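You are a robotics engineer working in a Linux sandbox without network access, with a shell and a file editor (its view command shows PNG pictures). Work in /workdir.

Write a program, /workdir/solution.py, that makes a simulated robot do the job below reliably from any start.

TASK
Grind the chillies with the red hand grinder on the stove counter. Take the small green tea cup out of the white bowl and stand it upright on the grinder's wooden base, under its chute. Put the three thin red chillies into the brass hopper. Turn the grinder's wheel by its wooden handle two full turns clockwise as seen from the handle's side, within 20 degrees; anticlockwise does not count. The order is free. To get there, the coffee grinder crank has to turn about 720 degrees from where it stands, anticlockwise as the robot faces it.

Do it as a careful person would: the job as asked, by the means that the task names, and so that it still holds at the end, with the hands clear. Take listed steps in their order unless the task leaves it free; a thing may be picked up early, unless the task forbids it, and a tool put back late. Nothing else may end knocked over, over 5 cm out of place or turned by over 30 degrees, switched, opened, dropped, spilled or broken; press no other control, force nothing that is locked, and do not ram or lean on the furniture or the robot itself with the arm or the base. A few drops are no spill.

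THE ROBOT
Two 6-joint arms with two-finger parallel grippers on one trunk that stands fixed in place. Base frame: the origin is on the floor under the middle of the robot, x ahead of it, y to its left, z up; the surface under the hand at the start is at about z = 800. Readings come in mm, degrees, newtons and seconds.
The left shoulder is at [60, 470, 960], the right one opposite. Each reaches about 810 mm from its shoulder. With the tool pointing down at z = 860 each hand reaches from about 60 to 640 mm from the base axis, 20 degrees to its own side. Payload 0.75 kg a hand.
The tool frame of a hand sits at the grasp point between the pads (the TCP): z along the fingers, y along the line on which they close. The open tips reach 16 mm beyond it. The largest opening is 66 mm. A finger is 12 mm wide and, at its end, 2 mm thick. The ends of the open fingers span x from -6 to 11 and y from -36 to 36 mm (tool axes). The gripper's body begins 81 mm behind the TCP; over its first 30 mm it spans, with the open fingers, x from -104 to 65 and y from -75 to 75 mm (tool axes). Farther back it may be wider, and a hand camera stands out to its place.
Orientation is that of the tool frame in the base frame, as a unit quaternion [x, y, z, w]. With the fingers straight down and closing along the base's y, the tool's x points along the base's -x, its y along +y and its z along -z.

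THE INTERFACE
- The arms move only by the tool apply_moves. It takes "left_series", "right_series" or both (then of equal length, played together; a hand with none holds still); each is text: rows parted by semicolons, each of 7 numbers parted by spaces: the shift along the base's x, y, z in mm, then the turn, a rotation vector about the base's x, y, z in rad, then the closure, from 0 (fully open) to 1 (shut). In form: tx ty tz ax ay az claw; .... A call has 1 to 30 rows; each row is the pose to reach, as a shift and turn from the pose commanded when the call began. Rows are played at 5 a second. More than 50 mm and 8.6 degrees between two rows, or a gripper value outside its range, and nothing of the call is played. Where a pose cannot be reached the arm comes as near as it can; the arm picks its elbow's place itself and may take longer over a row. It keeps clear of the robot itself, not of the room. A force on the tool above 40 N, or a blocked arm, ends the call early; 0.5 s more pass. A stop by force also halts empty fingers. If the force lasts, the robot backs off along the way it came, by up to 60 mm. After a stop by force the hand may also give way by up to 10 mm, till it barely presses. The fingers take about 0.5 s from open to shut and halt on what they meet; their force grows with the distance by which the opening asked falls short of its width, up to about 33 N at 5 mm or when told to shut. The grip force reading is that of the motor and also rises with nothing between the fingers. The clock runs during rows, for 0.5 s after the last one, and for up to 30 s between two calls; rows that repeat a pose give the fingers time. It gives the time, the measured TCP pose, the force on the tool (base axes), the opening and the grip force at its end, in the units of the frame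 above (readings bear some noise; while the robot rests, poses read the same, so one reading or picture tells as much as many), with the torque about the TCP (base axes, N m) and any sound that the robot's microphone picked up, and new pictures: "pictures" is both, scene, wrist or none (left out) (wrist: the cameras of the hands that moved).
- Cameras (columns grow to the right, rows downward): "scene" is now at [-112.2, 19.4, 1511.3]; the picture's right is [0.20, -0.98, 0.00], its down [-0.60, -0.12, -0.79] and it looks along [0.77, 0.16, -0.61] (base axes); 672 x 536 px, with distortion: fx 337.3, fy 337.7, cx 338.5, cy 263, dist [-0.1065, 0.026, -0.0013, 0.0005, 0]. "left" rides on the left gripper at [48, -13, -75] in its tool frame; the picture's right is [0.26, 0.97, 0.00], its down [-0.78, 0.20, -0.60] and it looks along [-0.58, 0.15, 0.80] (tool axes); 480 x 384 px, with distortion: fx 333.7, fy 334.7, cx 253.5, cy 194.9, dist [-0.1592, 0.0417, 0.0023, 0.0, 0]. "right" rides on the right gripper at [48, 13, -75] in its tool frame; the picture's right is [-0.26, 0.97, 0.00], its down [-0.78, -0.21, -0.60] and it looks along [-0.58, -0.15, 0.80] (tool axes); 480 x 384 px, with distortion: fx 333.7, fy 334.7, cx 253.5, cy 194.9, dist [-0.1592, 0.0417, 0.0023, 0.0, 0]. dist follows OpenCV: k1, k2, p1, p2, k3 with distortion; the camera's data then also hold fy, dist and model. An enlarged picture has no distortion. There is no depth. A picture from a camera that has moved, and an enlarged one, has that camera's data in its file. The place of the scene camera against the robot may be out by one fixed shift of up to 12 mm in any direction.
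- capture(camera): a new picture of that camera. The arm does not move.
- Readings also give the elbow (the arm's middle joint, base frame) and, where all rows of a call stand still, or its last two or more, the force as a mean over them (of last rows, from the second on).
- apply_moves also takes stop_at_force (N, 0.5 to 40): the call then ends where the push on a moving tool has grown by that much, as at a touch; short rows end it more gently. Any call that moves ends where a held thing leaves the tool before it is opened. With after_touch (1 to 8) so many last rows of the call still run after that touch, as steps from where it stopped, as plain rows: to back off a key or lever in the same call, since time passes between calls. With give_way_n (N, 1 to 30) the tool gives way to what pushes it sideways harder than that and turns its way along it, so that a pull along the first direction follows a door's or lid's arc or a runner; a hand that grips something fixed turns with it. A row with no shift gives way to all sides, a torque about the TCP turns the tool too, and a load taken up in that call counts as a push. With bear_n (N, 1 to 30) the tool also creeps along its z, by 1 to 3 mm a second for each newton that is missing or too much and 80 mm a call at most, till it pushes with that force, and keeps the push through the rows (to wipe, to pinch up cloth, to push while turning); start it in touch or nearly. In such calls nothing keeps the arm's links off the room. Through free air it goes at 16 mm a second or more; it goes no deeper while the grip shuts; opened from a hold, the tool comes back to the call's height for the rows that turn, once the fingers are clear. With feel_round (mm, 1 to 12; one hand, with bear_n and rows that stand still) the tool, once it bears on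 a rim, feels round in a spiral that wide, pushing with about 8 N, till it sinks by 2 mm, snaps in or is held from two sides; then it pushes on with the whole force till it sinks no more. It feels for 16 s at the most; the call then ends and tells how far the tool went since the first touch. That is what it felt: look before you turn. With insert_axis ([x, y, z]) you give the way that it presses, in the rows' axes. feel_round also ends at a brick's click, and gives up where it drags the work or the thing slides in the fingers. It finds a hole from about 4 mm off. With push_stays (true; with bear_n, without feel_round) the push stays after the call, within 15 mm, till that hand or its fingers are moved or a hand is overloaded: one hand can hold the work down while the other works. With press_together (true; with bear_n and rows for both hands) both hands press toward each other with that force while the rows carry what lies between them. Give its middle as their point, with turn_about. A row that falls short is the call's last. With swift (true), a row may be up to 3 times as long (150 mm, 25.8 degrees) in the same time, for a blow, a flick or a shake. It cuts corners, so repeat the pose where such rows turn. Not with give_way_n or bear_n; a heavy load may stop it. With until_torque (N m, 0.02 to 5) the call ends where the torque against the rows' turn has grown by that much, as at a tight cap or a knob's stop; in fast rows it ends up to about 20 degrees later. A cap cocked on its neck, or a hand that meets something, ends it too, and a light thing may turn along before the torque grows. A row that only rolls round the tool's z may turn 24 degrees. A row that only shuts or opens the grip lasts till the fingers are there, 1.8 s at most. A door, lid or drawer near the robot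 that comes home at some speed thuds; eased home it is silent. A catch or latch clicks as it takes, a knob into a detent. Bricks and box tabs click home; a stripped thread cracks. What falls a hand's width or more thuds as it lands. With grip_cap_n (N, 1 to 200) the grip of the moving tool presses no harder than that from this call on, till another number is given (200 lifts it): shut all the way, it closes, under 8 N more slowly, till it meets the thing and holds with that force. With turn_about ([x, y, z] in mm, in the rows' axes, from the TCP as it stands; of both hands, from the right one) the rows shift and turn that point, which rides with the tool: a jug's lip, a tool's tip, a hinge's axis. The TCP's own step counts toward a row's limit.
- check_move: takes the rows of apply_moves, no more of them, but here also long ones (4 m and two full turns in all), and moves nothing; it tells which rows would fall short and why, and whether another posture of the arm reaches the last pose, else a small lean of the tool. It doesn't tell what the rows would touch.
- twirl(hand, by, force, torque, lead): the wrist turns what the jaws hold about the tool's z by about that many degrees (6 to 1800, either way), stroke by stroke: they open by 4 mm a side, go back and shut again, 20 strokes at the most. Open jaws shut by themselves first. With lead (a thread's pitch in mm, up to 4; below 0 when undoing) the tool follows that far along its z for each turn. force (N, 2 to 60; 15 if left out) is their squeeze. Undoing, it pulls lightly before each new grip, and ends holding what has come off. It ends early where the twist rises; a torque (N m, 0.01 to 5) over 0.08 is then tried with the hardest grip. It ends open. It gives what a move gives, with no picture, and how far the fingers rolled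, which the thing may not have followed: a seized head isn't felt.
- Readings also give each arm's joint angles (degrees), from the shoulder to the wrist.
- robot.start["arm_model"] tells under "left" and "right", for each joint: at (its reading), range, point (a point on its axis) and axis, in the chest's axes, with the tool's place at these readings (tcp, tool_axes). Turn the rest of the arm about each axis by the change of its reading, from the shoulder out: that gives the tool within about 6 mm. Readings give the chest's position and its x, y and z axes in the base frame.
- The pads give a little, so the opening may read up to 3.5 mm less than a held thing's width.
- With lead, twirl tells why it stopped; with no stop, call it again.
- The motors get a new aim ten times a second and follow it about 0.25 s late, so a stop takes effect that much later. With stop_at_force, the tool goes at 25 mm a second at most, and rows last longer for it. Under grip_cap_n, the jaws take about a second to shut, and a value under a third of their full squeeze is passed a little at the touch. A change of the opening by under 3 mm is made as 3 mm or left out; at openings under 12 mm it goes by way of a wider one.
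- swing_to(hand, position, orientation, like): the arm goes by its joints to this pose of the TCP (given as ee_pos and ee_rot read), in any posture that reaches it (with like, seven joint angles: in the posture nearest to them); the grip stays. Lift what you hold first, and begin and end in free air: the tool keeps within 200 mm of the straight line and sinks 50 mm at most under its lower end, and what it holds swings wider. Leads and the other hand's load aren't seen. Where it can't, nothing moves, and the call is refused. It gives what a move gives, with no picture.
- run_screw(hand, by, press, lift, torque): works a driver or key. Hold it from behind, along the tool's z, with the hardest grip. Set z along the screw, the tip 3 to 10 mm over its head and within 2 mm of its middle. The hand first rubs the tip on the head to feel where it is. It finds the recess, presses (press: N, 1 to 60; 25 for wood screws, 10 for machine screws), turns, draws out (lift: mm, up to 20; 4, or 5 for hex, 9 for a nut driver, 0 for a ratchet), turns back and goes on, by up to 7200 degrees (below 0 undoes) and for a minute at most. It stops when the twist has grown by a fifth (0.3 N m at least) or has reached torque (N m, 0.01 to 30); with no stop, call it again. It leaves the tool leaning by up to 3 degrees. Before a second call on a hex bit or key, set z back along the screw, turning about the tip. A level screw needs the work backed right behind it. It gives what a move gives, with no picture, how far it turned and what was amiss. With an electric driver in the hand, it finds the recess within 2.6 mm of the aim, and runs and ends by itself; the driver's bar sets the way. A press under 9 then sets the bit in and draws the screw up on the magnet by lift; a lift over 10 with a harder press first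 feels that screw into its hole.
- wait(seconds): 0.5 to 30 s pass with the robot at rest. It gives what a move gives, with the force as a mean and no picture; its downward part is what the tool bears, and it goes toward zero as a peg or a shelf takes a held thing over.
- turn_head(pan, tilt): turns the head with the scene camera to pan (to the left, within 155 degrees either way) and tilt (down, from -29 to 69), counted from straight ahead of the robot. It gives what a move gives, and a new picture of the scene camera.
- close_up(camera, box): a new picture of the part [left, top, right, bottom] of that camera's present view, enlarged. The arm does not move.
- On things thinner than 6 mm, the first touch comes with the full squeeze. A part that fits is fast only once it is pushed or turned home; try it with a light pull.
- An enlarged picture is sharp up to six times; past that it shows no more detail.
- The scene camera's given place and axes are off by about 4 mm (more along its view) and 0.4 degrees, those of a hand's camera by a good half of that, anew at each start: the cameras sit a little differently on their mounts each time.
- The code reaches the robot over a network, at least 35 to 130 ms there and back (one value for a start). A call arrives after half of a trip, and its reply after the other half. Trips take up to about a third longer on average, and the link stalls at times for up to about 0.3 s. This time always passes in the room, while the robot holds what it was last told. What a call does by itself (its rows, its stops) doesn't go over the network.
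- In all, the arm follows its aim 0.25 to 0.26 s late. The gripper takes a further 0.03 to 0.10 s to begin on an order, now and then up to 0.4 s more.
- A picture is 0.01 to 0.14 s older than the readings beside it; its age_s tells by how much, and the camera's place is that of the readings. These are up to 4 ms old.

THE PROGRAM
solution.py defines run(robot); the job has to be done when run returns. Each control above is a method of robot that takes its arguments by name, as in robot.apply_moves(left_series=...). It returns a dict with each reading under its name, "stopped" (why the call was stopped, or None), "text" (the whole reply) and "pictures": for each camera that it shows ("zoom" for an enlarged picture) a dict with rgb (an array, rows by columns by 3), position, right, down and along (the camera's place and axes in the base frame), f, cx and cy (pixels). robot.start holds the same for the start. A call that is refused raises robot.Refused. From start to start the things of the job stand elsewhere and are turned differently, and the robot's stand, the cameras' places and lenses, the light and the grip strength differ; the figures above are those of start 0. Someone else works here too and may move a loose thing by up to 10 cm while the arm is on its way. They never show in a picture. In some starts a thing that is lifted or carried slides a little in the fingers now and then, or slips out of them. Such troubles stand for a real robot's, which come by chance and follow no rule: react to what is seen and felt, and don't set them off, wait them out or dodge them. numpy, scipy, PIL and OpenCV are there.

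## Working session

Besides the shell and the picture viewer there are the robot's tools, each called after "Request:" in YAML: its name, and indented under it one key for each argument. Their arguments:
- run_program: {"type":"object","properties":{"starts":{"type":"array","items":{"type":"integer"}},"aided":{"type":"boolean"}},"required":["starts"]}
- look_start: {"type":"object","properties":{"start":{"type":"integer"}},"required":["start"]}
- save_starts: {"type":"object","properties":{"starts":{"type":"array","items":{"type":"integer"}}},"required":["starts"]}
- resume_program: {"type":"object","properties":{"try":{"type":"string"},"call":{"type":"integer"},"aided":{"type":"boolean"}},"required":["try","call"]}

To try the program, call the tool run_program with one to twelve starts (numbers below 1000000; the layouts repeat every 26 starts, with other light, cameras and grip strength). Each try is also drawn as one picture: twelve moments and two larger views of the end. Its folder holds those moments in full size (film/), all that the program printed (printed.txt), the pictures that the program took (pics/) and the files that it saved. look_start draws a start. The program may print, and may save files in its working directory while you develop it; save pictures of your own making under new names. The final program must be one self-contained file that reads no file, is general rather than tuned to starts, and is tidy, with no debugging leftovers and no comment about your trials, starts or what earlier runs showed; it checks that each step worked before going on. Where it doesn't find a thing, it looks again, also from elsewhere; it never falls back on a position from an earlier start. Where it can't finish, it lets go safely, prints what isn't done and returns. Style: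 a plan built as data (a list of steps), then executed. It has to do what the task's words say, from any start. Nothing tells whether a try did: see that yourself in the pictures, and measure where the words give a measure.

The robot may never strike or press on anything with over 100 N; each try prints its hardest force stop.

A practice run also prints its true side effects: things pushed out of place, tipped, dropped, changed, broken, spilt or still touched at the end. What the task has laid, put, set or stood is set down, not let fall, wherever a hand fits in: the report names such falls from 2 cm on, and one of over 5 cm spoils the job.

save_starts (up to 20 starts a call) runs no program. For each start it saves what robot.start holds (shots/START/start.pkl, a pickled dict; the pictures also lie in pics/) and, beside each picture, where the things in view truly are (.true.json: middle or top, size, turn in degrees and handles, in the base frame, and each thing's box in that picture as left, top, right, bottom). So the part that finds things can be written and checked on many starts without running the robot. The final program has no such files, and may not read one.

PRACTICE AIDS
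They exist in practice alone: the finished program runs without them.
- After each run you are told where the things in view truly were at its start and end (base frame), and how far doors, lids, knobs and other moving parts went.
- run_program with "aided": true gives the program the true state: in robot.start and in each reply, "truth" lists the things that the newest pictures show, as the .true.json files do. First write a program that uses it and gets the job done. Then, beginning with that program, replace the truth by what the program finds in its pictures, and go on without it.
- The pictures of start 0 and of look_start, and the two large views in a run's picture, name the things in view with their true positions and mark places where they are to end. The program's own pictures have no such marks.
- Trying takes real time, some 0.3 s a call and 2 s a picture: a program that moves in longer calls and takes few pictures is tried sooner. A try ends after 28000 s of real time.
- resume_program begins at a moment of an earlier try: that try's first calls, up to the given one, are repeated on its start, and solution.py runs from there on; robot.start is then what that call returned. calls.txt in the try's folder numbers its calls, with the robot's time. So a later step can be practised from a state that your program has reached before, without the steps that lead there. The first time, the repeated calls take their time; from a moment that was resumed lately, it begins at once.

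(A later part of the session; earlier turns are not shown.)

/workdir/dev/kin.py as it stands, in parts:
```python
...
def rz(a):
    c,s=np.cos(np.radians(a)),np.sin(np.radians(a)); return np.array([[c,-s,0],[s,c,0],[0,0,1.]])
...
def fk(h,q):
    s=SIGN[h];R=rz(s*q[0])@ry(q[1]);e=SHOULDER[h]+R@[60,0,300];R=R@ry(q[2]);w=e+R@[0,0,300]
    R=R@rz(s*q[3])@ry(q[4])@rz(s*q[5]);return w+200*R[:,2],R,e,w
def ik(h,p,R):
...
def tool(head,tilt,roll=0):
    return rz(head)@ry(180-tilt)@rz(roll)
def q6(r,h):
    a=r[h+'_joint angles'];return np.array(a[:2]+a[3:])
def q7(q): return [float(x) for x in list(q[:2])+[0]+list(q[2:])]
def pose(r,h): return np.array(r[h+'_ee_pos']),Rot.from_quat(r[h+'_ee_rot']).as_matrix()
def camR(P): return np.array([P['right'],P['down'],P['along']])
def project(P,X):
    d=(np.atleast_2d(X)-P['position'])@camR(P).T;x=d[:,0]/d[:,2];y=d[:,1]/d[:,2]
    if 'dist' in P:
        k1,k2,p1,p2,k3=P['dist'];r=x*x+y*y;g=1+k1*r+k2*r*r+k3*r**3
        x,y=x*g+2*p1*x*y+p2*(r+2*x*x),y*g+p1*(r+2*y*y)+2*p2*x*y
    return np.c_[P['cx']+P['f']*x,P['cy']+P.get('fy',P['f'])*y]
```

View /workdir/m0.png

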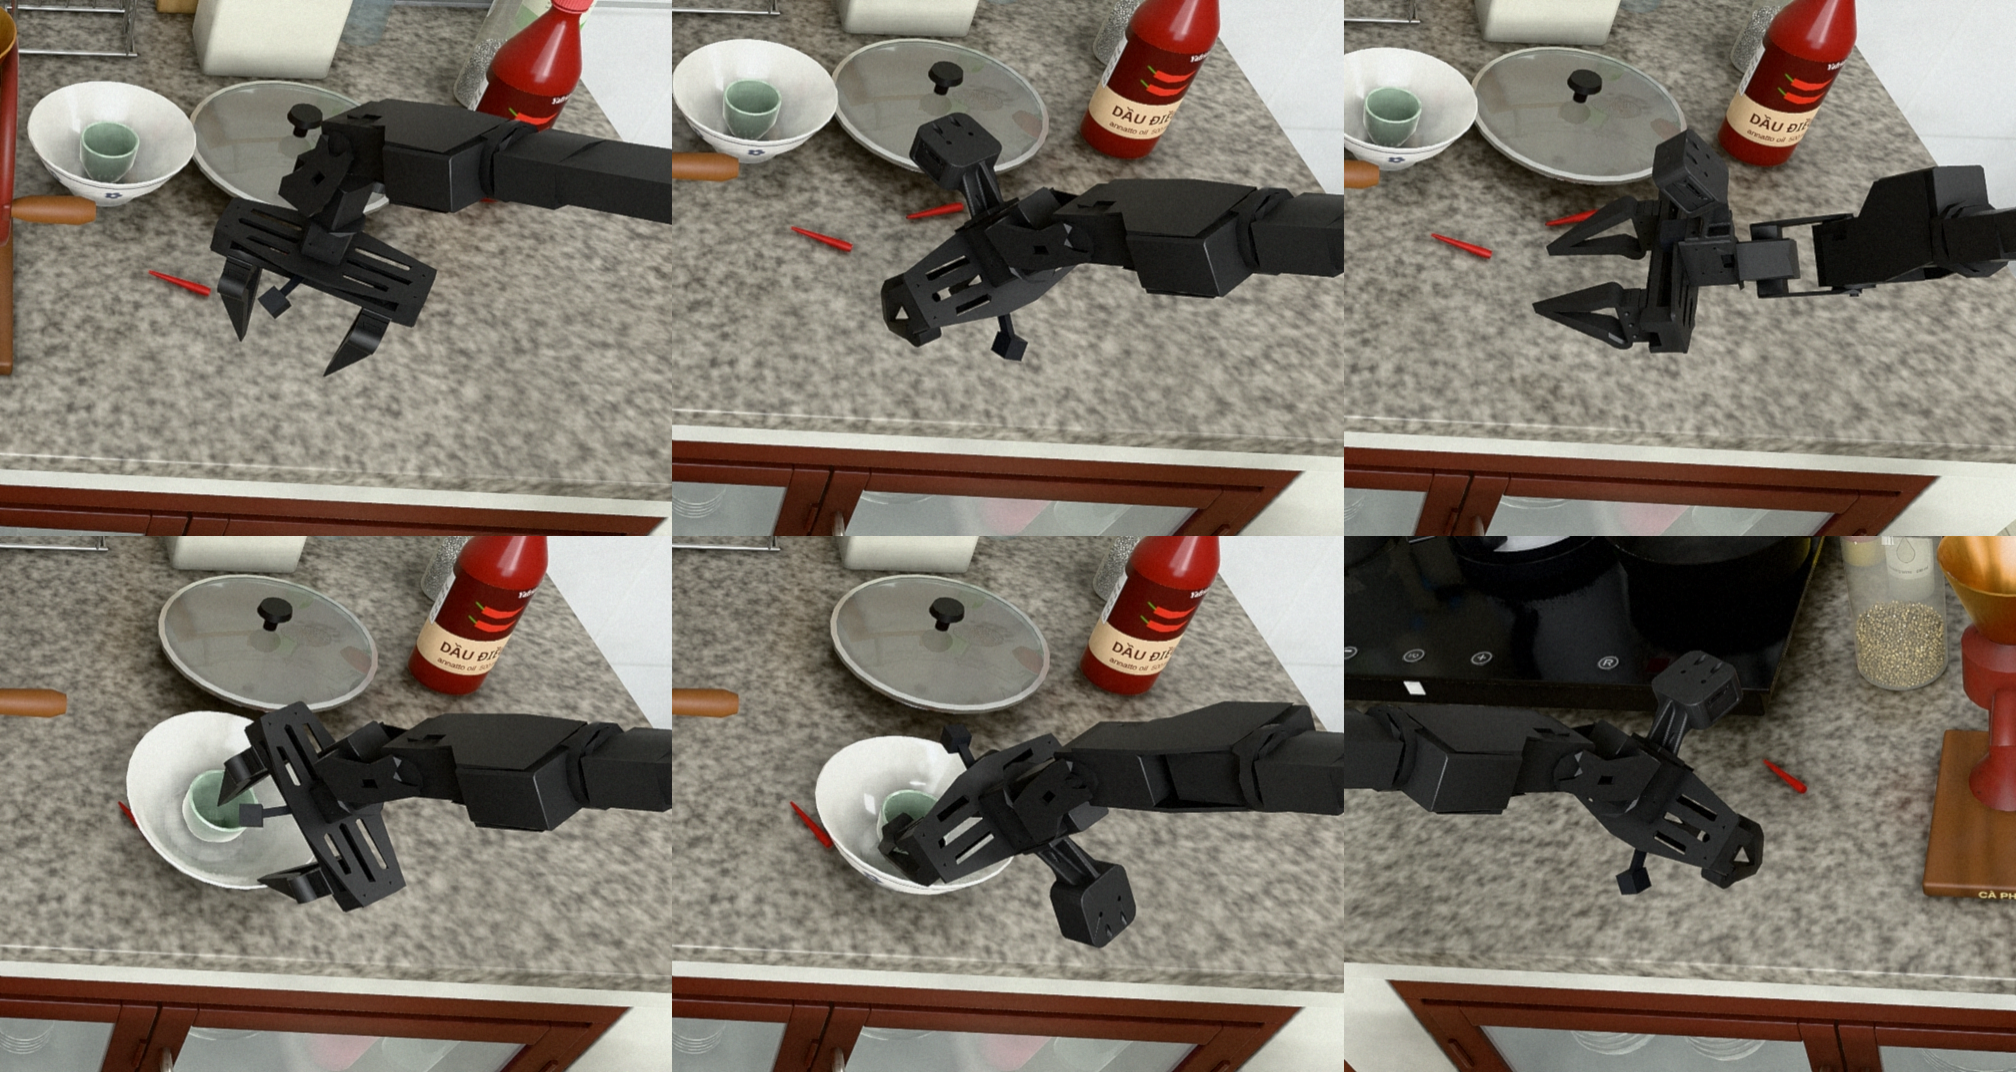

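View /workdir/m1.png

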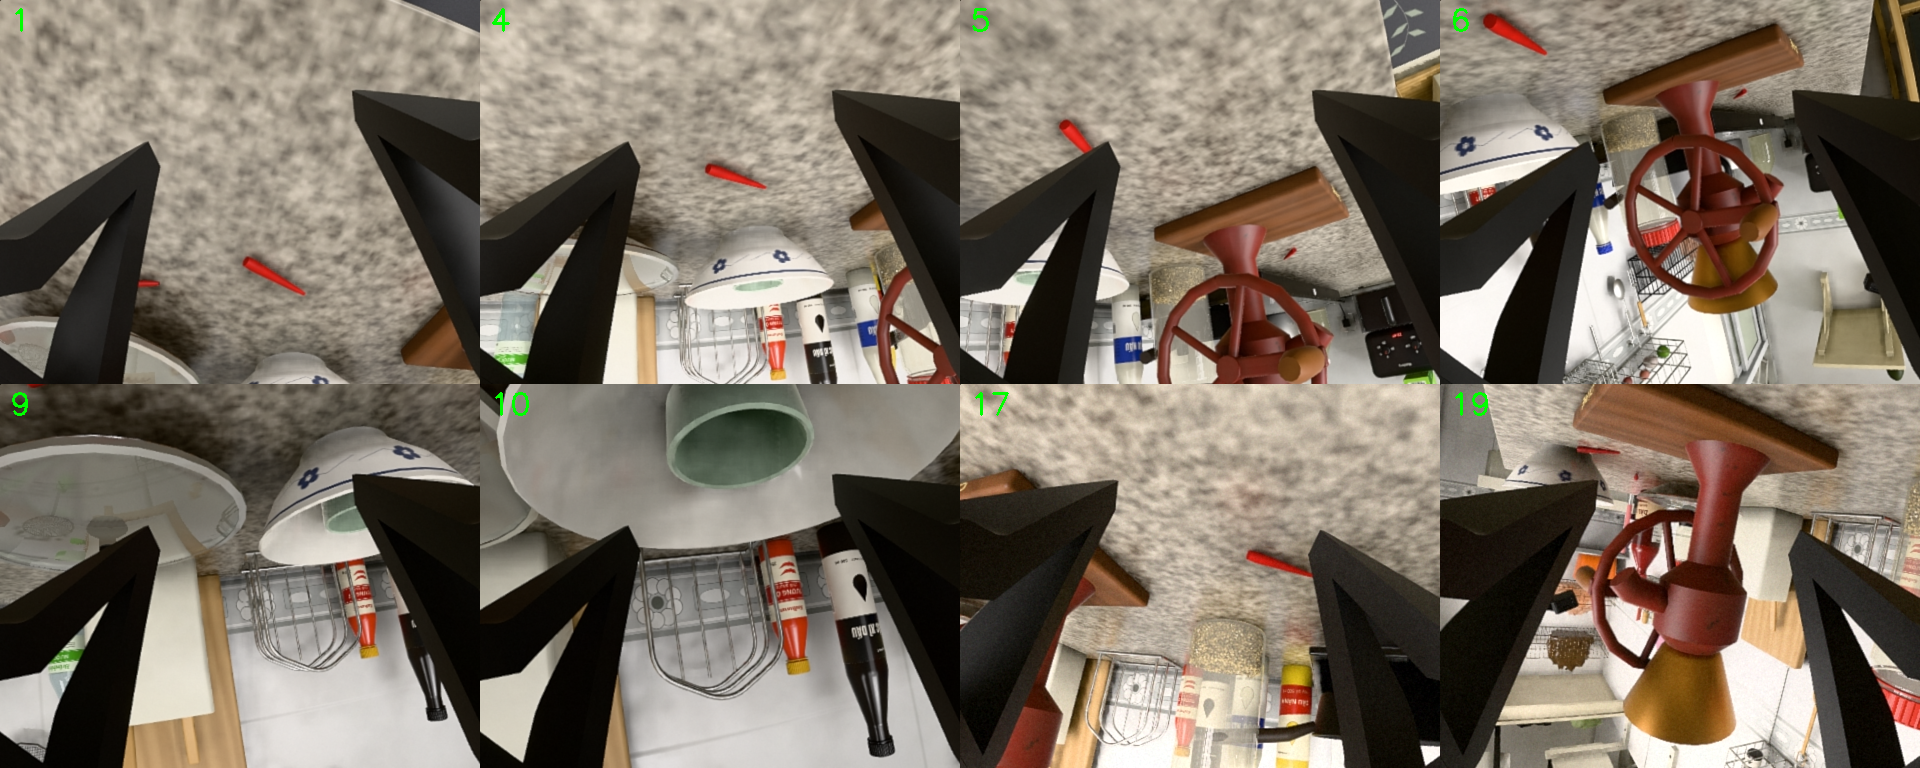

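```bash
cd /workdir; cat > t3.py <<'E'
import sys; sys.path.insert(0,'dev')
from kin import *
import time
np.set_printoptions(precision=1,suppress=True,linewidth=200)
X0,Y0,NX,NY=200,-650,700,1300
gx,gy=np.meshgrid(np.arange(NX)+X0,np.arange(NY)+Y0)
G=np.c_[gx.ravel(),gy.ravel(),np.full(gx.size,800.)]
def ortho(P):
    uv=project(P,G).reshape(NY,NX,2).astype(np.float32)
    d=((G-P['position'])@camR(P).T).reshape(NY,NX,3)
    h,w=P['rgb'].shape[:2]
    ok=(uv[...,0]>1)&(uv[...,0]<w-2)&(uv[...,1]>1)&(uv[...,1]<h-2)&(d[...,2]>10)&(np.hypot(d[...,0],d[...,1])<1.3*d[...,2])
    return cv2.remap(P['rgb'],uv[...,0],uv[...,1],cv2.INTER_LINEAR),ok
def band(rgb):
    g=np.log(cv2.cvtColor(rgb,cv2.COLOR_RGB2GRAY).astype(np.float32)+10)
    g=cv2.GaussianBlur(g,(0,0),1.2)-cv2.GaussianBlur(g,(0,0),6)
    return np.clip(g*600+128,0,255).astype(np.uint8)
for run in (4,10):
    D=pickle.load(open(f'runs/004_start{run}/data.pkl','rb'))
    M=np.zeros((NY,NX,3),np.uint8);MK=np.zeros((NY,NX),bool)
    for z in D['zs']:
        o,ok=ortho(z);M[ok]=o[ok];MK|=ok
    cv2.imwrite('m0.png',np.hstack([M[::-1,:,::-1],cv2.cvtColor(band(M)[::-1],cv2.COLOR_GRAY2BGR)]))
    sift=cv2.SIFT_create(contrastThreshold=0.02)
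    km,dm=sift.detectAndCompute(band(M),MK.astype(np.uint8));pm=np.array([k.pt for k in km])
    res=[]
    for i,l in enumerate(D['log']):
        P=l['pic'];o,ok=ortho(P);t=time.time()
        ok&=(np.linalg.norm(G-P['position'],axis=1).reshape(NY,NX)<3.2*(P['position'][2]-800))
        k,d=sift.detectAndCompute(band(o),ok.astype(np.uint8))
        if d is None or len(k)<5: print(i,'none');continue
        p=np.array([a.pt for a in k])
        mask=(np.linalg.norm(p[:,None]-pm[None],axis=2)<70).astype(np.uint8)
        m=[a[0] for a in cv2.BFMatcher().knnMatch(d,dm,2,mask=mask) if len(a)==2 and a[0].distance<0.8*a[1].distance]
        if len(m)<8: print(i,'few',len(m));continue
        uv=project(P,np.c_[p[[a.queryIdx for a in m]]+[X0,Y0],np.full(len(m),800.)])
        W=np.c_[pm[[a.trainIdx for a in m]]+[X0,Y0],np.full(len(m),800.)]
        K=np.array([[P['f'],0,P['cx']],[0,P['fy'],P['cy']],[0,0,1]])
        rv=cv2.Rodrigues(camR(P))[0];tv=-camR(P)@P['position']
        okk,rv,tv,inl=cv2.solvePnPRansac(W,uv,K,P['dist'],rv,tv.reshape(3,1).copy(),True,300,2.0)
        if not okk: print(i,'fail');continue
        Rc=cv2.Rodrigues(rv)[0];c=(-Rc.T@tv).ravel();dR=Rc.T@camR(P)
        pt,Rt=pose(l['r'],l['h']);ptrue=c+dR@(pt-P['position'])
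        rvv=np.degrees(Rot.from_matrix(dR).as_rotvec())
        print(i,l['h'][0],len(m),len(inl),'dTCP',ptrue-pt,'dRot',rvv,'tool',Rt.T@rvv,'q',q6(l['r'],l['h']).round())
        res.append((l['h'],q6(l['r'],l['h']),pt,Rt,ptrue,dR@Rt,len(inl),l['q']))
    pickle.dump(res,open(f'res{run}.pkl','wb'))
E
python3 t3.py
```

```text
0 r 885 73 dTCP [-4.7 12.4  3.6] dRot [-0.5  0.6  0.3] tool [ 0.5  0.6 -0.3] q [ 19.   4. 107.   0.  70.  19.]
1 r 682 48 dTCP [-5.3 11.3  5.3] dRot [-0.6  0.9  0.4] tool [ 0.1  1.1 -0.4] q [ 33.  15. 102.  -0.  64.   3.]
2 r 745 44 dTCP [-5.1 11.3  4.3] dRot [-0.8  0.6  0.5] tool [ 0.9  0.1 -0.5] q [ 33.  16. 102.  -0.  63.  63.]
3 r 618 45 dTCP [-6.2 11.   5.5] dRot [-0.7  0.6  0.4] tool [-0.6  0.7 -0.4] q [ 33.  16. 102.   0.  64. -57.]
4 r 484 31 dTCP [-6.8 10.   2. ] dRot [-0.6  0.4  0.3] tool [ 0.1  0.7 -0.5] q [ 34.   4. 126.  -6.  22.   8.]
5 r 508 32 dTCP [-7.7 10.2  3.6] dRot [0.1 0.3 0.7] tool [-0.6  0.  -0.4] q [ 21.   9. 117.  36.  39. -74.]
6 r 158 14 dTCP [-5.7  8.8  4.1] dRot [ 0.8 -0.3  1. ] tool [-0.8 -0.9 -0.5] q [  11.   13.  130.   94.   48. -136.]
7 r 368 17 dTCP [-9.6 17.2 -2.5] dRot [-0.1 -2.1  1.1] tool [-1.  -2.1 -0.6] q [ 41.  16. 114. 115. -37. -80.]
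8 r 230 20 dTCP [-7.6 12.6  3.7] dRot [-1.1  0.3 -0.4] tool [1.  0.7 0.1] q [ 21.  20. 106.  -0.  35.   1.]
9 r 101 7 dTCP [-7.6  4.7 -3.9] dRot [ 1.3 -1.1  1.3] tool [-1.5 -1.5 -0.3] q [ 26.  17. 105. -14.  17.  17.]
10 fail
11 r 276 10 dTCP [-4.5 11.5  1.8] dRot [-1.   0.8 -0. ] tool [ 1.2 -0.4 -0.2] q [ 34.   4. 126.  -5.  22.  98.]
12 r 43 20 dTCP [-1.6 12.2  7.3] dRot [ 0.1 -0.4  0.7] tool [ 0.1  0.4 -0.7] q [ 34.   3. 127. 175. -22.  -2.]
13 r 672 58 dTCP [-5.   9.9  5.6] dRot [0.1 0.9 0.7] tool [-0.1  0.9 -0.7] q [ 19.   4. 108.   0.  69.  19.]
14 l 843 75 dTCP [-9.7 15.2  8.5] dRot [-3.7  0.3 -2.1] tool [3.7 0.3 2.1] q [ 19.   4. 107.  -0.  70.  19.]
15 l 675 40 dTCP [-10.   15.1   8.4] dRot [-3.2  1.  -1.6] tool [ 3.3 -0.7  1.7] q [ 33.  15. 102.   0.  64.   3.]
16 l 421 31 dTCP [-6.6 17.4 10. ] dRot [-3.   1.8 -2.1] tool [ 1.8 -3.   2.2] q [ 33.  16. 102.  -0.  64. -57.]
17 l 488 39 dTCP [-11.3  21.9   8. ] dRot [-0.8 -0.2 -0.1] tool [ 0.6 -0.6 -0.2] q [ 34.   4. 126.  -6.  23.   9.]
18 l 270 13 dTCP [-4.5 24.4  8.5] dRot [-2.7 -2.1  0. ] tool [-0.9 -3.3  0.5] q [ 21.   9. 117.  36.  40. -74.]
19 fail
20 l 807 75 dTCP [-10.   14.4   7.7] dRot [-3.6  0.2 -1.8] tool [3.5 0.1 1.9] q [ 20.   6. 107.  -0.  69.  19.]
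0 r 777 60 dTCP [11.8 -2.7 -1.6] dRot [ 1.3 -1.  -3.7] tool [-1.3 -1.   3.7] q [ 19.   4. 107.  -0.  70.  19.]
1 r 613 44 dTCP [12.5 -0.8 -1.4] dRot [ 1.2 -1.1 -3.8] tool [-0.6 -1.6  3.7] q [ 33.  15. 102.   0.  64.   3.]
2 r 608 38 dTCP [12.5 -1.9  4.2] dRot [ 2.3  0.6 -3.8] tool [-1.7  1.7  3.8] q [ 33.  16. 102.  -0.  64.  63.]
3 r 508 36 dTCP [13.5 -1.   2.8] dRot [ 1.  -0.2 -3.6] tool [ 0.2 -1.1  3.6] q [ 33.  16. 102.  -0.  64. -56.]
4 r 420 25 dTCP [13.5 -2.9  0.4] dRot [ 2.3  0.1 -3.3] tool [-0.3 -1.   3.9] q [ 34.   4. 126.  -5.  23.   8.]
5 r 402 17 dTCP [17.5 -4.   5. ] dRot [ 0.6  1.6 -3.2] tool [ 0.1 -0.   3.6] q [ 21.   9. 117.  36.  39. -74.]
6 r 124 9 dTCP [  6.8 -17.7 -23.9] dRot [ 8.7 -2.4 -3.2] tool [ 2.4 -9.   2.3] q [  11.   13.  130.   94.   48. -136.]
7 r 309 16 dTCP [  4.1  -2.1 -12. ] dRot [-0.1 -5.7 -3.8] tool [ 2.1 -5.5  3.4] q [ 41.  16. 114. 116. -38. -81.]
8 r 201 21 dTCP [15.7 -0.2  0.6] dRot [ 1.2 -0.3 -4.9] tool [ 0.7 -0.7  5. ] q [ 21.  20. 106.  -0.  34.   1.]
9 r 94 6 dTCP [11.9 -3.6 11.8] dRot [ 2.7  1.8 -3.3] tool [-0.2  0.8  4.6] q [ 26.  17. 105. -15.  17.  18.]
10 fail
11 r 219 9 dTCP [ 7.7 -3.1  9.6] dRot [ 4.5  1.  -2.2] tool [-1.4  2.8  4. ] q [ 34.   4. 126.  -5.  22.  97.]
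12 fail
13 r 629 50 dTCP [11.2 -2.3 -1.7] dRot [ 1.3 -1.2 -3.7] tool [-1.3 -1.2  3.7] q [ 20.   4. 107.   0.  69.  19.]
14 l 720 62 dTCP [17.8  7.9  2.2] dRot [ 3.2 -0.6 -1.1] tool [-3.2 -0.6  1.1] q [ 19.   4. 107.   0.  70.  19.]
15 l 620 31 dTCP [66.8 27.3 32.9] dRot [-2.8 21.1 -8.2] tool [12.7 17.   8.4] q [ 33.  15. 102.   0.  64.   3.]
16 l 385 36 dTCP [14.2  6.3  5.8] dRot [ 3.4 -0.2 -1.4] tool [-0.2  3.4  1.3] q [ 33.  16. 102.   0.  63. -57.]
17 l 380 35 dTCP [15.6  6.2  3.8] dRot [ 2.3  0.1 -2.3] tool [-0.7  1.2  2.9] q [ 34.   4. 126.  -5.  23.   8.]
18 l 240 11 dTCP [ 7.5 10.4 -2.6] dRot [-1.8 -2.  -2.1] tool [-0.  -2.4  2.5] q [ 21.   9. 117.  36.  40. -74.]
19 fail
20 l 697 57 dTCP [17.1  9.4  2. ] dRot [ 3.  -0.8 -1.4] tool [-3.1 -0.8  1.3] q [ 20.   6. 107.   0.  69.  19.]
```

```bash
cd /workdir; cat > dev/explore2.py <<'E'
def run(robot):
    s=robot.start;h='right';P=s['pictures']['scene'];out=[]
    cur=q6(s,h)
    c=np.array([480,-230,1120.]);v=c-P['position'];v/=np.linalg.norm(v)
    z=np.cross([0,0,1.],v);z/=np.linalg.norm(z)
    for k,cl in ((0,0),(1,0),(1,1),(2,0)):
        if k==0: y=v;x=np.cross(y,z)
        elif k==1: x=v;y=np.cross(z,x)
        R=np.c_[x,y,z]
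        if k==0 and x[2]>0: R=R@rz(180)
        if k==2: R=tool(20,90,0)
        p=c+90*R[:,2]
        sol=ik(h,p,R)
        if not sol: R=R@rz(180);sol=ik(h,p,R)
        q=min(sol,key=lambda q:abs(q-cur).sum());cur=q
        robot.swing_to(hand=h,position=p.tolist(),orientation=Rot.from_matrix(R).as_quat().tolist(),like=q7(q))
        r=robot.apply_moves(right_series=f'0 0 0 0 0 0 {cl};0 0 0 0 0 0 {cl};0 0 0 0 0 0 {cl}',pictures='wrist')
        u,w=project(P,c-(20 if k<2 else 130)*R[:,2])[0];b=78 if k<2 else 130
        zz=robot.close_up(camera='scene',box=[int(u-1.25*b),int(w-b),int(u+1.25*b),int(w+b)])['pictures']['zoom']
        out.append((k,r,zz))
    pickle.dump(out,open('data.pkl','wb'))
E
cat dev/kin.py dev/explore2.py > solution.py
```

```text
(no output)
```

Request:
run_program:
  starts: [4]

```text
start 4: the program ran to its end; ended at 17 s after 12 calls; force stops 0; side effects: none; picture: runs/005_start4/film.png
truly, at the start (base frame, mm): tea cup middle [685.0, -136.0, 837.0], turned -90.0 degrees; coffee grinder chute top [468.0, 30.0, 818.0], turned -90.0 degrees; chilli middle [581.0, -315.0, 805.0], turned 109.0 degrees; coffee grinder middle [520.0, 30.0, 936.0], turned -90.0 degrees; chilli middle [557.0, 251.0, 805.0], turned 51.0 degrees; chilli middle [539.0, -199.0, 805.0], turned 66.0 degrees; coffee grinder crank middle [537.0, -29.0, 962.0], turned to 0.1 degrees (shut 0.0, open 360.0)
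truly, at the end (base frame, mm): tea cup middle [685.0, -136.0, 837.0], turned -90.0 degrees; coffee grinder chute top [468.0, 30.0, 818.0], turned -90.0 degrees; chilli middle [581.0, -315.0, 805.0], turned 109.0 degrees; coffee grinder middle [520.0, 30.0, 936.0], turned -90.0 degrees; chilli middle [557.0, 251.0, 805.0], turned 51.0 degrees; chilli middle [539.0, -199.0, 805.0], turned 66.0 degrees; coffee grinder crank middle [537.0, -29.0, 962.0], turned to 0.1 degrees (shut 0.0, open 360.0); serving bowl middle [685.0, -136.0, 836.0], turned -90.0 degrees; pan lid middle [715.0, -336.0, 856.0], turned -90.0 degrees; brown plate middle [715.0, -336.0, 817.0], turned -90.0 degrees; stock powder jar lid middle [740.0, 158.0, 1015.0], turned -90.0 degrees; annatto oil bottle middle [710.0, -535.0, 918.0], turned -90.0 degrees; turner middle [961.0, -307.0, 950.0], turned 180.0 degrees; stock powder jar middle [740.0, 158.0, 912.0], turned -90.0 degrees; utensil holder middle [935.0, -342.0, 905.0], turned -90.0 degrees
truly, parts that move: coffee grinder crank turns from 0 (shut) to 360 (open) degrees: 0.1 at the start, 0.1 to 0.1 on the way, 0.1 at the end
```

```bash
cd /workdir; cat > t2.py <<'E'
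import sys; sys.path.insert(0,'dev')
from kin import *
D=pickle.load(open('runs/005_start4/data.pkl','rb'));ims=[]
for k,r,Z in D:
    p,R=pose(r,'right');p=p+[-5,11,4]
    # rectify to tool plane: 3 px/mm
    S=3 if k<2 else 1.8
    zz,aa=np.meshgrid(np.arange(900)/S-(260 if k<2 else 460),np.arange(690)/S-115*3/S)
    T=np.zeros((aa.size,3));T[:,2]=zz.ravel();T[:,1 if k==1 else 0]=aa.ravel()
    uv=project(Z,p+T@R.T).reshape(690,900,2).astype(np.float32)
    im=cv2.remap(Z['rgb'],uv[...,0],uv[...,1],cv2.INTER_LINEAR)[:,:,::-1]
    im=(255*(im/255.)**0.55).astype(np.uint8).copy()
    o=im.copy()
    for z in range(-460,41,20):
        u=int((z+(260 if k<2 else 460))*S);cv2.line(o,(u,0),(u,690),(0,255,255),1);cv2.putText(im,str(z),(u+1,12+(z//20%2)*14),0,0.4,(255,0,0),1)
    for a in range(-180,181,20):
        v=int(a*S+345);cv2.line(o,(0,v),(900,v),(0,255,255),1);cv2.putText(im,str(a),(0,v-2),0,0.4,(255,0,0),1)
    ims.append(cv2.addWeighted(im,.7,o,.3,0))
cv2.imwrite('m0.png',np.vstack([np.hstack(ims[:2]),np.hstack(ims[2:])]))
E
python3 t2.py
```

```text
(no output)
```

View /workdir/m0.png

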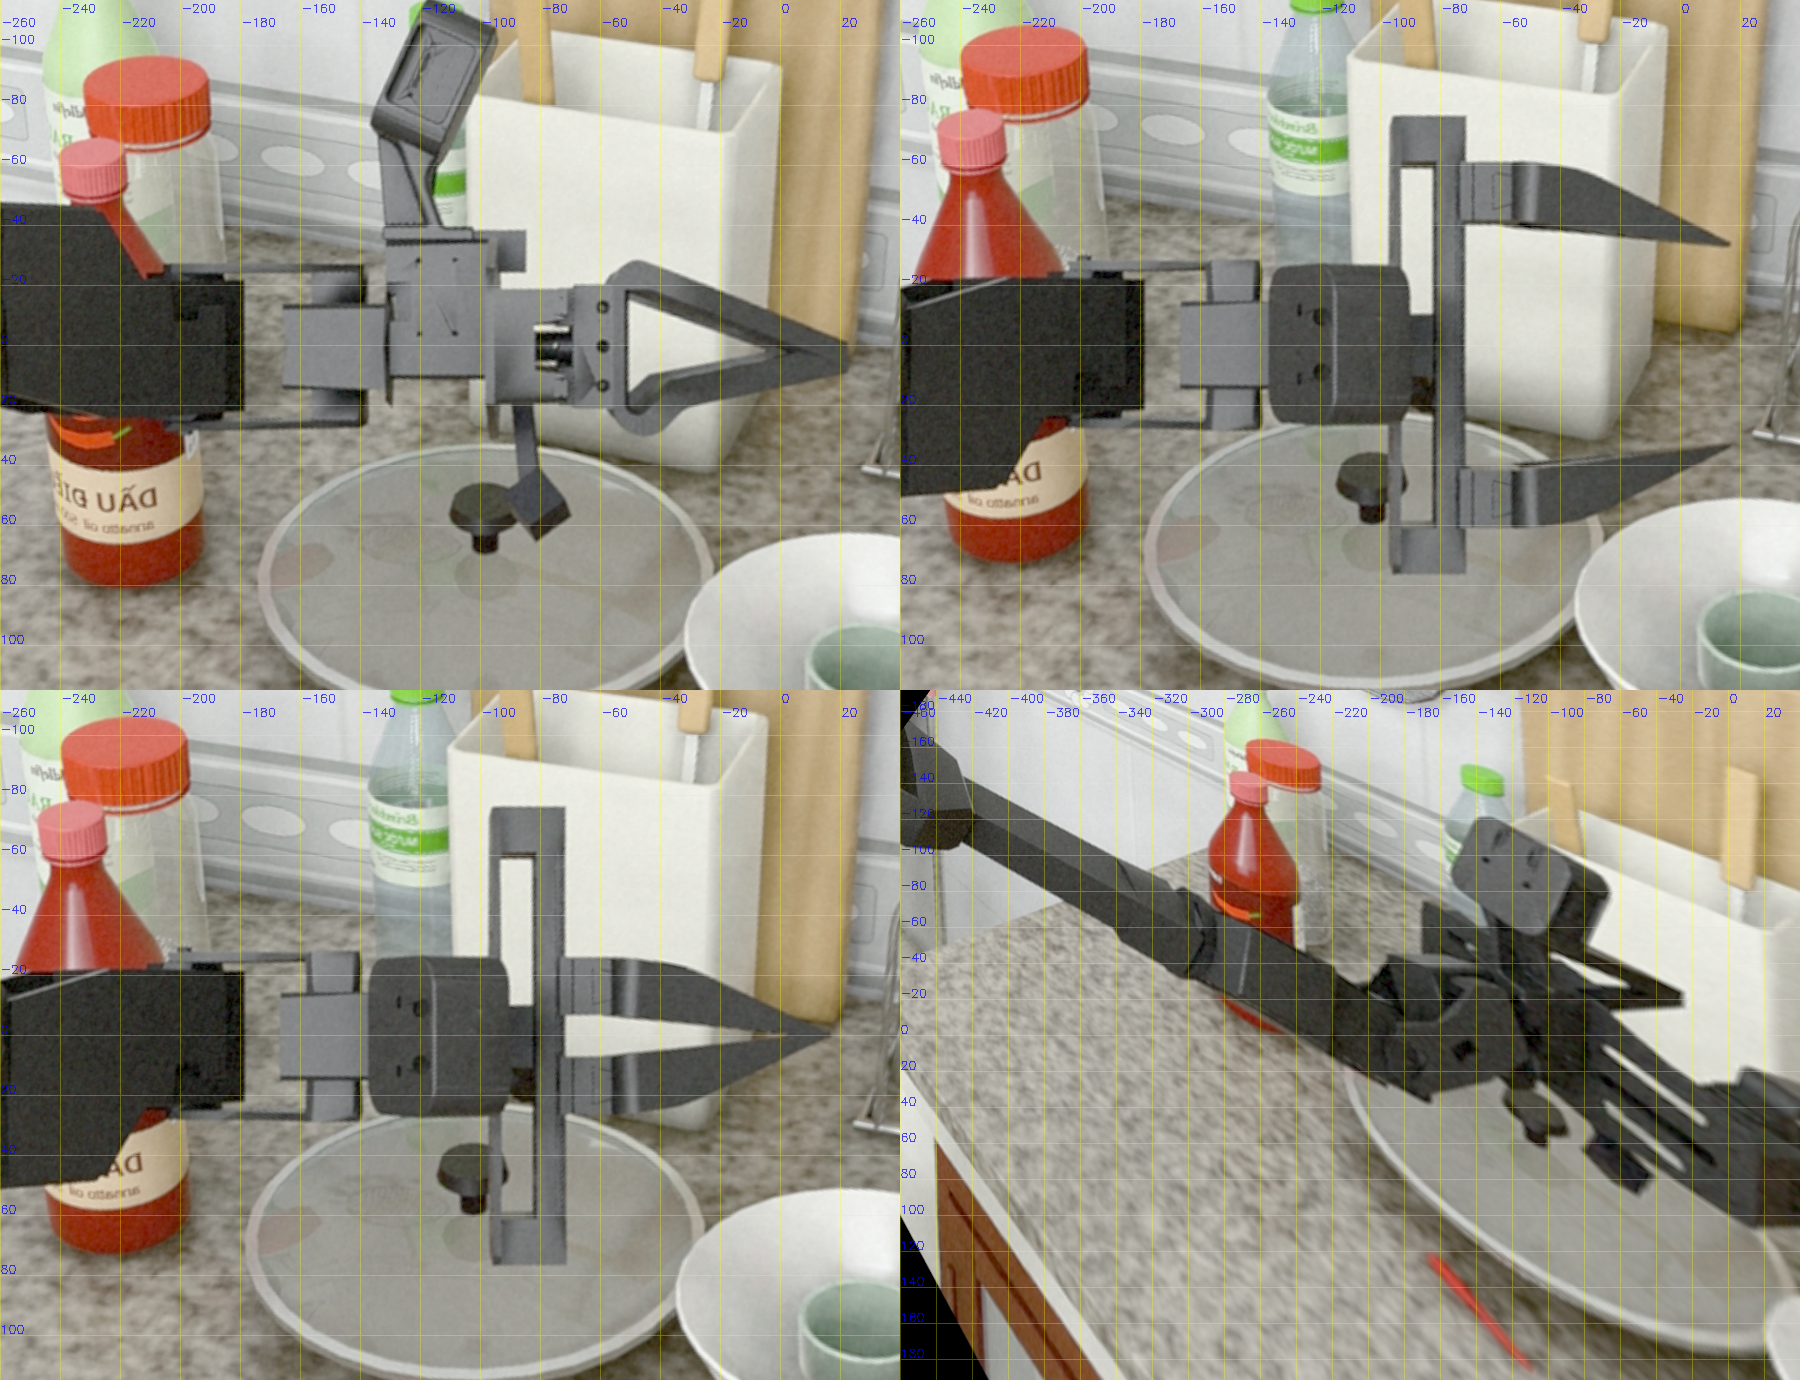

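```bash
cd /workdir; cat > t4.py <<'E'
import sys; sys.path.insert(0,'dev')
from kin import *
from scipy.optimize import least_squares
np.set_printoptions(precision=1,suppress=True,linewidth=200)
# hand-marked points (montage pixel coordinates) in the three close-ups
Z={};TT={}
for s in (0,4,9):
    o,T=pickle.load(open(f'runs/003_start{s}/zooms.pkl','rb'));Z[s]=o[1]
    g=[t for t in T if t['name']=='coffee grinder'][0];TT[s]=(np.array(g['centre'][:2]+[800.]),g['yaw'])
def circ(c,r,ax=2,n=60):
    a=np.linspace(0,2*np.pi,n);p=np.zeros((n,3));i,j=[(1,2),(2,0),(0,1)][ax];p[:,i]=r*np.cos(a);p[:,j]=r*np.sin(a);return p+c
def curves():
    C=[]
    for z in (0,18): C.append(np.array([[-70,-100,z],[70,-100,z],[70,100,z],[-70,100,z],[-70,-100,z]],float))
    for r,z in [(40,18),(20,52),(20,125),(38,132),(38,172),(26,192),(56,271)]: C.append(circ([0,30,z],r))
    for r in (84,98): C.append(circ([51,30,162],r,0))
    for x,r in [(63,8),(85,12),(115,12),(130,8)]: C.append(circ([x,-55,162],r,0))
    C.append(np.array([[0,0,150],[0,-35,145],[0,-55,135.]]))
    return C
marks={0:([[-70,100,0],[-70,-100,0],[70,-100,18],[70,100,18],[0,30,271]],[[226,419],[452,463],[477,336],[270,302],[315,131]]),
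4:([[-70,-100,0],[70,-100,0],[-70,100,18],[70,100,18],[0,30,271]],[[240,460],[394,464],[260,298],[393,300],[325,126]]),
9:([[70,-100,0],[70,100,0],[-70,-100,18],[0,30,271]],[[221,448],[470,433],[219,311],[384,110]])}
ims=[]
for s in (0,4,9):
    c,yaw=TT[s];P=Z[s];m,uv=map(np.array,marks[s])
    f=lambda d:(project(P,c+d+m@rz(yaw).T)-uv).ravel()
    r=least_squares(f,np.zeros(3));print(s,r.x,r.fun)
    im=cv2.resize(P['rgb'][:,:,::-1],None,fx=2,fy=2,interpolation=cv2.INTER_CUBIC)
    for C in curves():
        cv2.polylines(im,[((project(P,c+r.x+C@rz(yaw).T)*2+.5)*16).astype(np.int32)],False,(0,255,0),1,cv2.LINE_AA,4)
    ims.append(im[100:960,400:1060])
cv2.imwrite('m0.png',np.hstack(ims))
E
python3 t4.py
```

```text
0 [  1.1 -13.3  -2.7] [-0.7  2.  -1.4  1.6 -0.6 -2.2  1.6 -2.8  1.1  0.8]
4 [-2.4 13.2 -2.7] [-0.8 -1.5 -1.5  1.9  1.1 -2.4  2.1  1.1 -0.4  0.7]
9 [ 8.8 -2.8  4.2] [ 0.4  1.4 -0.6  0.2  0.2 -2.3  0.1  0.4]
```

View /workdir/m0.png

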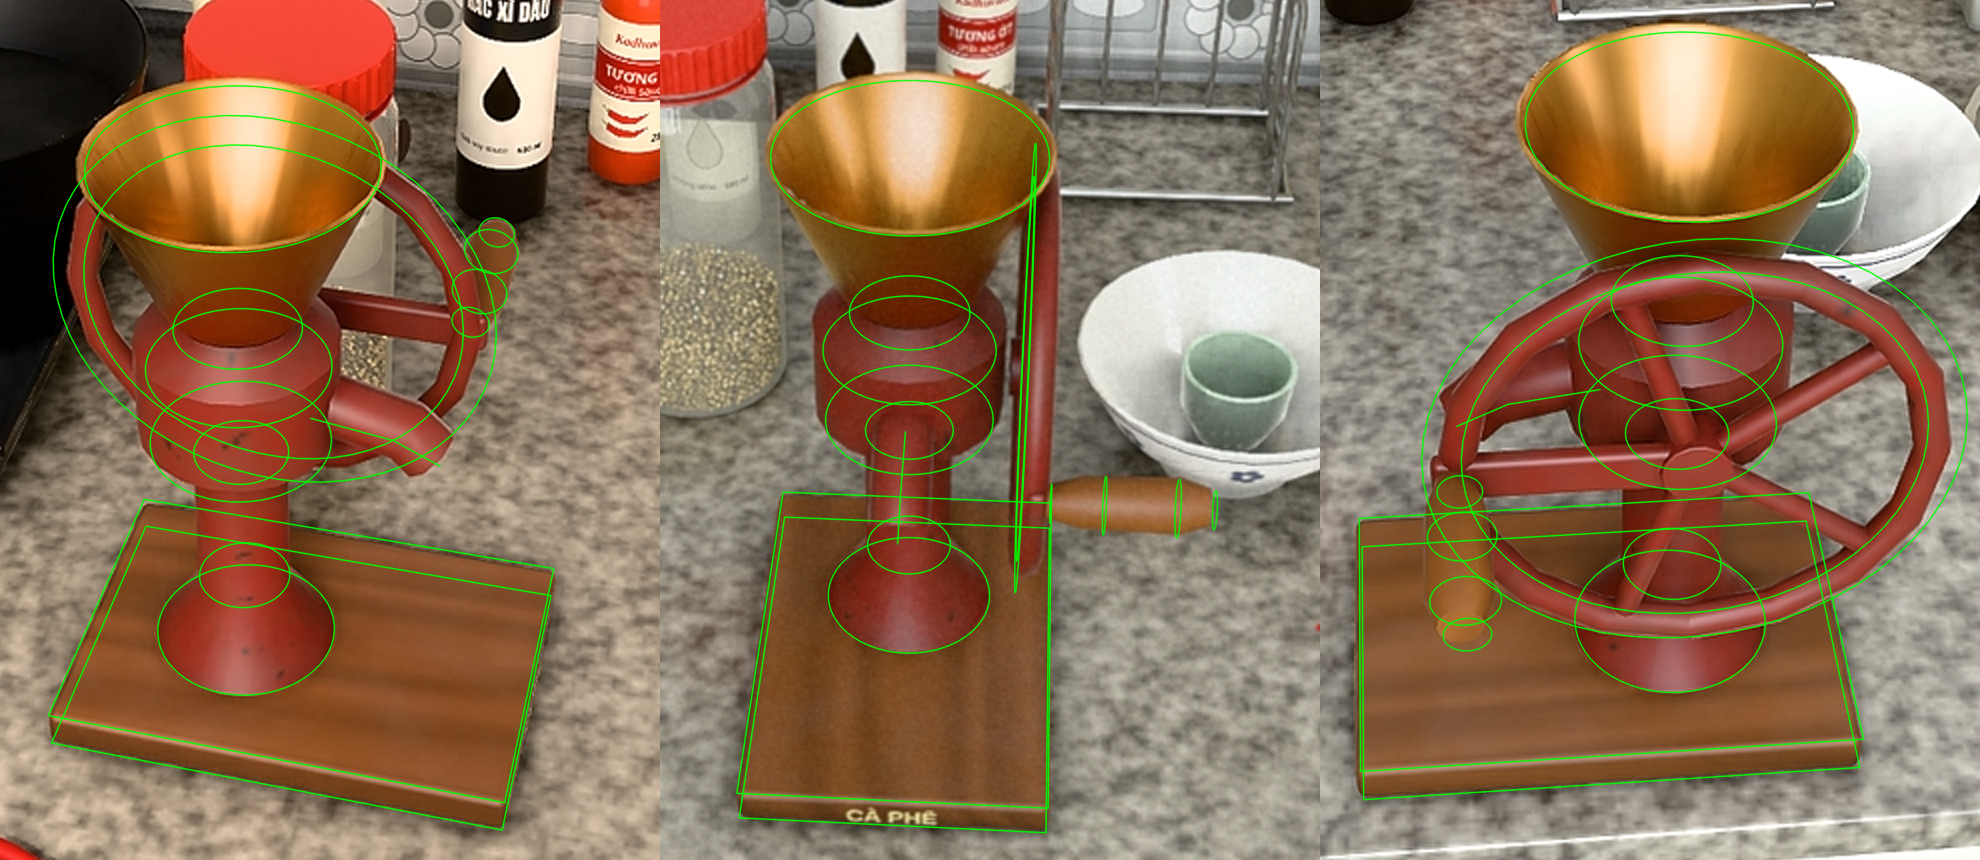

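```bash
cd /workdir; cat > dev/explore3.py <<'E'
def run(robot):
    s=robot.start;out=[];rng=np.random.default_rng(int(abs(s['head pan, tilt'][0])*10))
    for h,p,hd,tl in [('right',[350,-400,950],10,0),('right',[500,-300,960],20,10),('right',[600,-150,1150],40,75),('left',[450,300,960],-40,30),('left',[520,200,1170],-30,55)]:
        R=tool(hd,tl,10);p=np.array(p,float);q0=min(ik(h,p,R),key=lambda q:abs(q[3]))
        robot.swing_to(hand=h,position=p.tolist(),orientation=Rot.from_matrix(R).as_quat().tolist(),like=q7(q0))
        qc=q0.copy()
        for i in range(24):
            qn=qc+rng.normal(0,1,6)*[.7,1.6,1,1,1,1]*(1 if i%3 else .4)-.2*(qc-q0)
            p0,R0,_,_=fk(h,qc);p1,R1,_,_=fk(h,qn);d=p1-p0;w=Rot.from_matrix(R1@R0.T).as_rotvec()
            n=2+i%3
            rows=';'.join(' '.join('%.5f'%x for x in list(d*k/n)+list(w*k/n)+[0]) for k in range(1,n+1))
            r=robot.apply_moves(**{h+'_series':rows},pictures='none');qc=qn
            r2=robot.wait(seconds=1) if i%6==0 else r
            out.append((h,qc,q6(r,h),q6(r2,h),r[h+'_force'],r['t'],pose(r,h)))
    print(r['text'][-200:])
    pickle.dump(out,open('data.pkl','wb'))
E
cat dev/kin.py dev/explore3.py > solution.py
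```

```text
(no output)
```

Request:
run_program:
  starts: [4,9]
  aided: true

```text
start 4: the program ran to its end; ended at 182 s after 145 calls; force stops 0; side effects: none; picture: runs/006_start4/film.png
truly, at the start (base frame, mm): tea cup middle [685.0, -136.0, 837.0], turned -90.0 degrees; coffee grinder chute top [468.0, 30.0, 818.0], turned -90.0 degrees; chilli middle [581.0, -315.0, 805.0], turned 109.0 degrees; coffee grinder middle [520.0, 30.0, 936.0], turned -90.0 degrees; chilli middle [557.0, 251.0, 805.0], turned 51.0 degrees; chilli middle [539.0, -199.0, 805.0], turned 66.0 degrees; coffee grinder crank middle [537.0, -29.0, 962.0], turned to 0.1 degrees (shut 0.0, open 360.0)
truly, at the end (base frame, mm): tea cup middle [685.0, -136.0, 837.0], turned -90.0 degrees; coffee grinder chute top [468.0, 30.0, 818.0], turned -90.0 degrees; chilli middle [581.0, -315.0, 805.0], turned 109.0 degrees; coffee grinder middle [520.0, 30.0, 936.0], turned -90.0 degrees; chilli middle [557.0, 251.0, 805.0], turned 51.0 degrees; chilli middle [539.0, -199.0, 805.0], turned 66.0 degrees; coffee grinder crank middle [537.0, -29.0, 962.0], turned to 0.1 degrees (shut 0.0, open 360.0); stock powder jar lid middle [740.0, 158.0, 1015.0], turned -90.0 degrees; stock powder jar middle [740.0, 158.0, 912.0], turned -90.0 degrees; serving bowl middle [685.0, -136.0, 836.0], turned -90.0 degrees; pan lid middle [715.0, -336.0, 856.0], turned -90.0 degrees; hob right zone button middle [650.0, 440.0, 860.0], slid to -0.0 (shut 0.0, open 2.0); brown plate middle [715.0, -336.0, 817.0], turned -90.0 degrees; wooden spoon middle [1035.0, -150.0, 1279.0], turned -90.0 degrees; whisk middle [1035.0, -70.0, 1286.0], turned -90.0 degrees; turner middle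 [961.0, -307.0, 950.0], turned 180.0 degrees
truly, parts that move: coffee grinder crank turns from 0 (shut) to 360 (open) degrees: 0.1 at the start, 0.1 to 0.1 on the way, 0.1 at the end; hob right zone button slides from 0 (shut) to 2 (open) mm: -0 at the start, -0 to -0 on the way, -0 at the end; hob plus button slides from 0 (shut) to 2 (open) mm: -0 at the start, -0 to -0 on the way, -0 at the end; hob power button slides from 0 (shut) to 2 (open) mm: -0 at the start, -0 to -0 on the way, -0 at the end
, 1233.0]
left joints allow a turn about the tool's z of: [160.0, -180.0]
chest position: [-0.0, 0.1, 960.0]
chest axes: [[1.0, 0.0, 0.0], [0.0, 1.0, 0.0], [0.0, 0.0, 1.0]]
head pan, tilt: [3.5, 45.7]

start 9: the program ran to its end; ended at 190 s after 145 calls; force stops 0; side effects: none; picture: runs/006_start9/film.png
truly, at the start (base frame, mm): tea cup middle [735.0, -186.0, 837.0], turned -90.0 degrees; chilli middle [559.0, -291.0, 805.0], turned -75.0 degrees; coffee grinder middle [485.0, -59.0, 936.0], turned 180.0 degrees; chilli middle [638.0, 198.0, 805.0], turned -4.0 degrees; chilli middle [584.0, -362.0, 805.0], turned -129.0 degrees; coffee grinder crank middle [426.0, -76.0, 962.0], turned to 0.1 degrees (shut 0.0, open 360.0)
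truly, at the end (base frame, mm): tea cup middle [735.0, -186.0, 837.0], turned -90.0 degrees; chilli middle [559.0, -291.0, 805.0], turned -75.0 degrees; coffee grinder middle [485.0, -59.0, 936.0], turned 180.0 degrees; chilli middle [638.0, 198.0, 805.0], turned -4.0 degrees; chilli middle [584.0, -362.0, 805.0], turned -129.0 degrees; coffee grinder crank middle [426.0, -76.0, 962.0], turned to 0.1 degrees (shut 0.0, open 360.0); stock powder jar lid middle [790.0, 108.0, 1015.0], turned -90.0 degrees; serving bowl middle [735.0, -186.0, 836.0], turned -90.0 degrees; stock powder jar middle [790.0, 108.0, 912.0], turned -90.0 degrees; hob right zone button middle [700.0, 390.0, 860.0], slid to -0.0 (shut 0.0, open 2.0); pan lid middle [765.0, -386.0, 856.0], turned -90.0 degrees
truly, parts that move: coffee grinder crank turns from 0 (shut) to 360 (open) degrees: 0.1 at the start, 0.1 to 0.1 on the way, 0.1 at the end; hob right zone button slides from 0 (shut) to 2 (open) mm: -0 at the start, -0 to -0 on the way, -0 at the end; hob plus button slides from 0 (shut) to 2 (open) mm: -0 at the start, -0 to -0 on the way, -0 at the end; hob power button slides from 0 (shut) to 2 (open) mm: -0 at the start, -0 to -0 on the way, -0 at the end; hob minus button slides from 0 (shut) to 2 (open) mm: -0 at the start, -0 to -0 on the way, -0 at the end
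, 1234.1]
left joints allow a turn about the tool's z of: [160.0, -180.0]
chest position: [0.2, 0.1, 960.1]
chest axes: [[1.0, 0.0, 0.0], [0.0, 1.0, 0.0], [0.0, 0.0, 1.0]]
head pan, tilt: [-4.6, 42.4]
```

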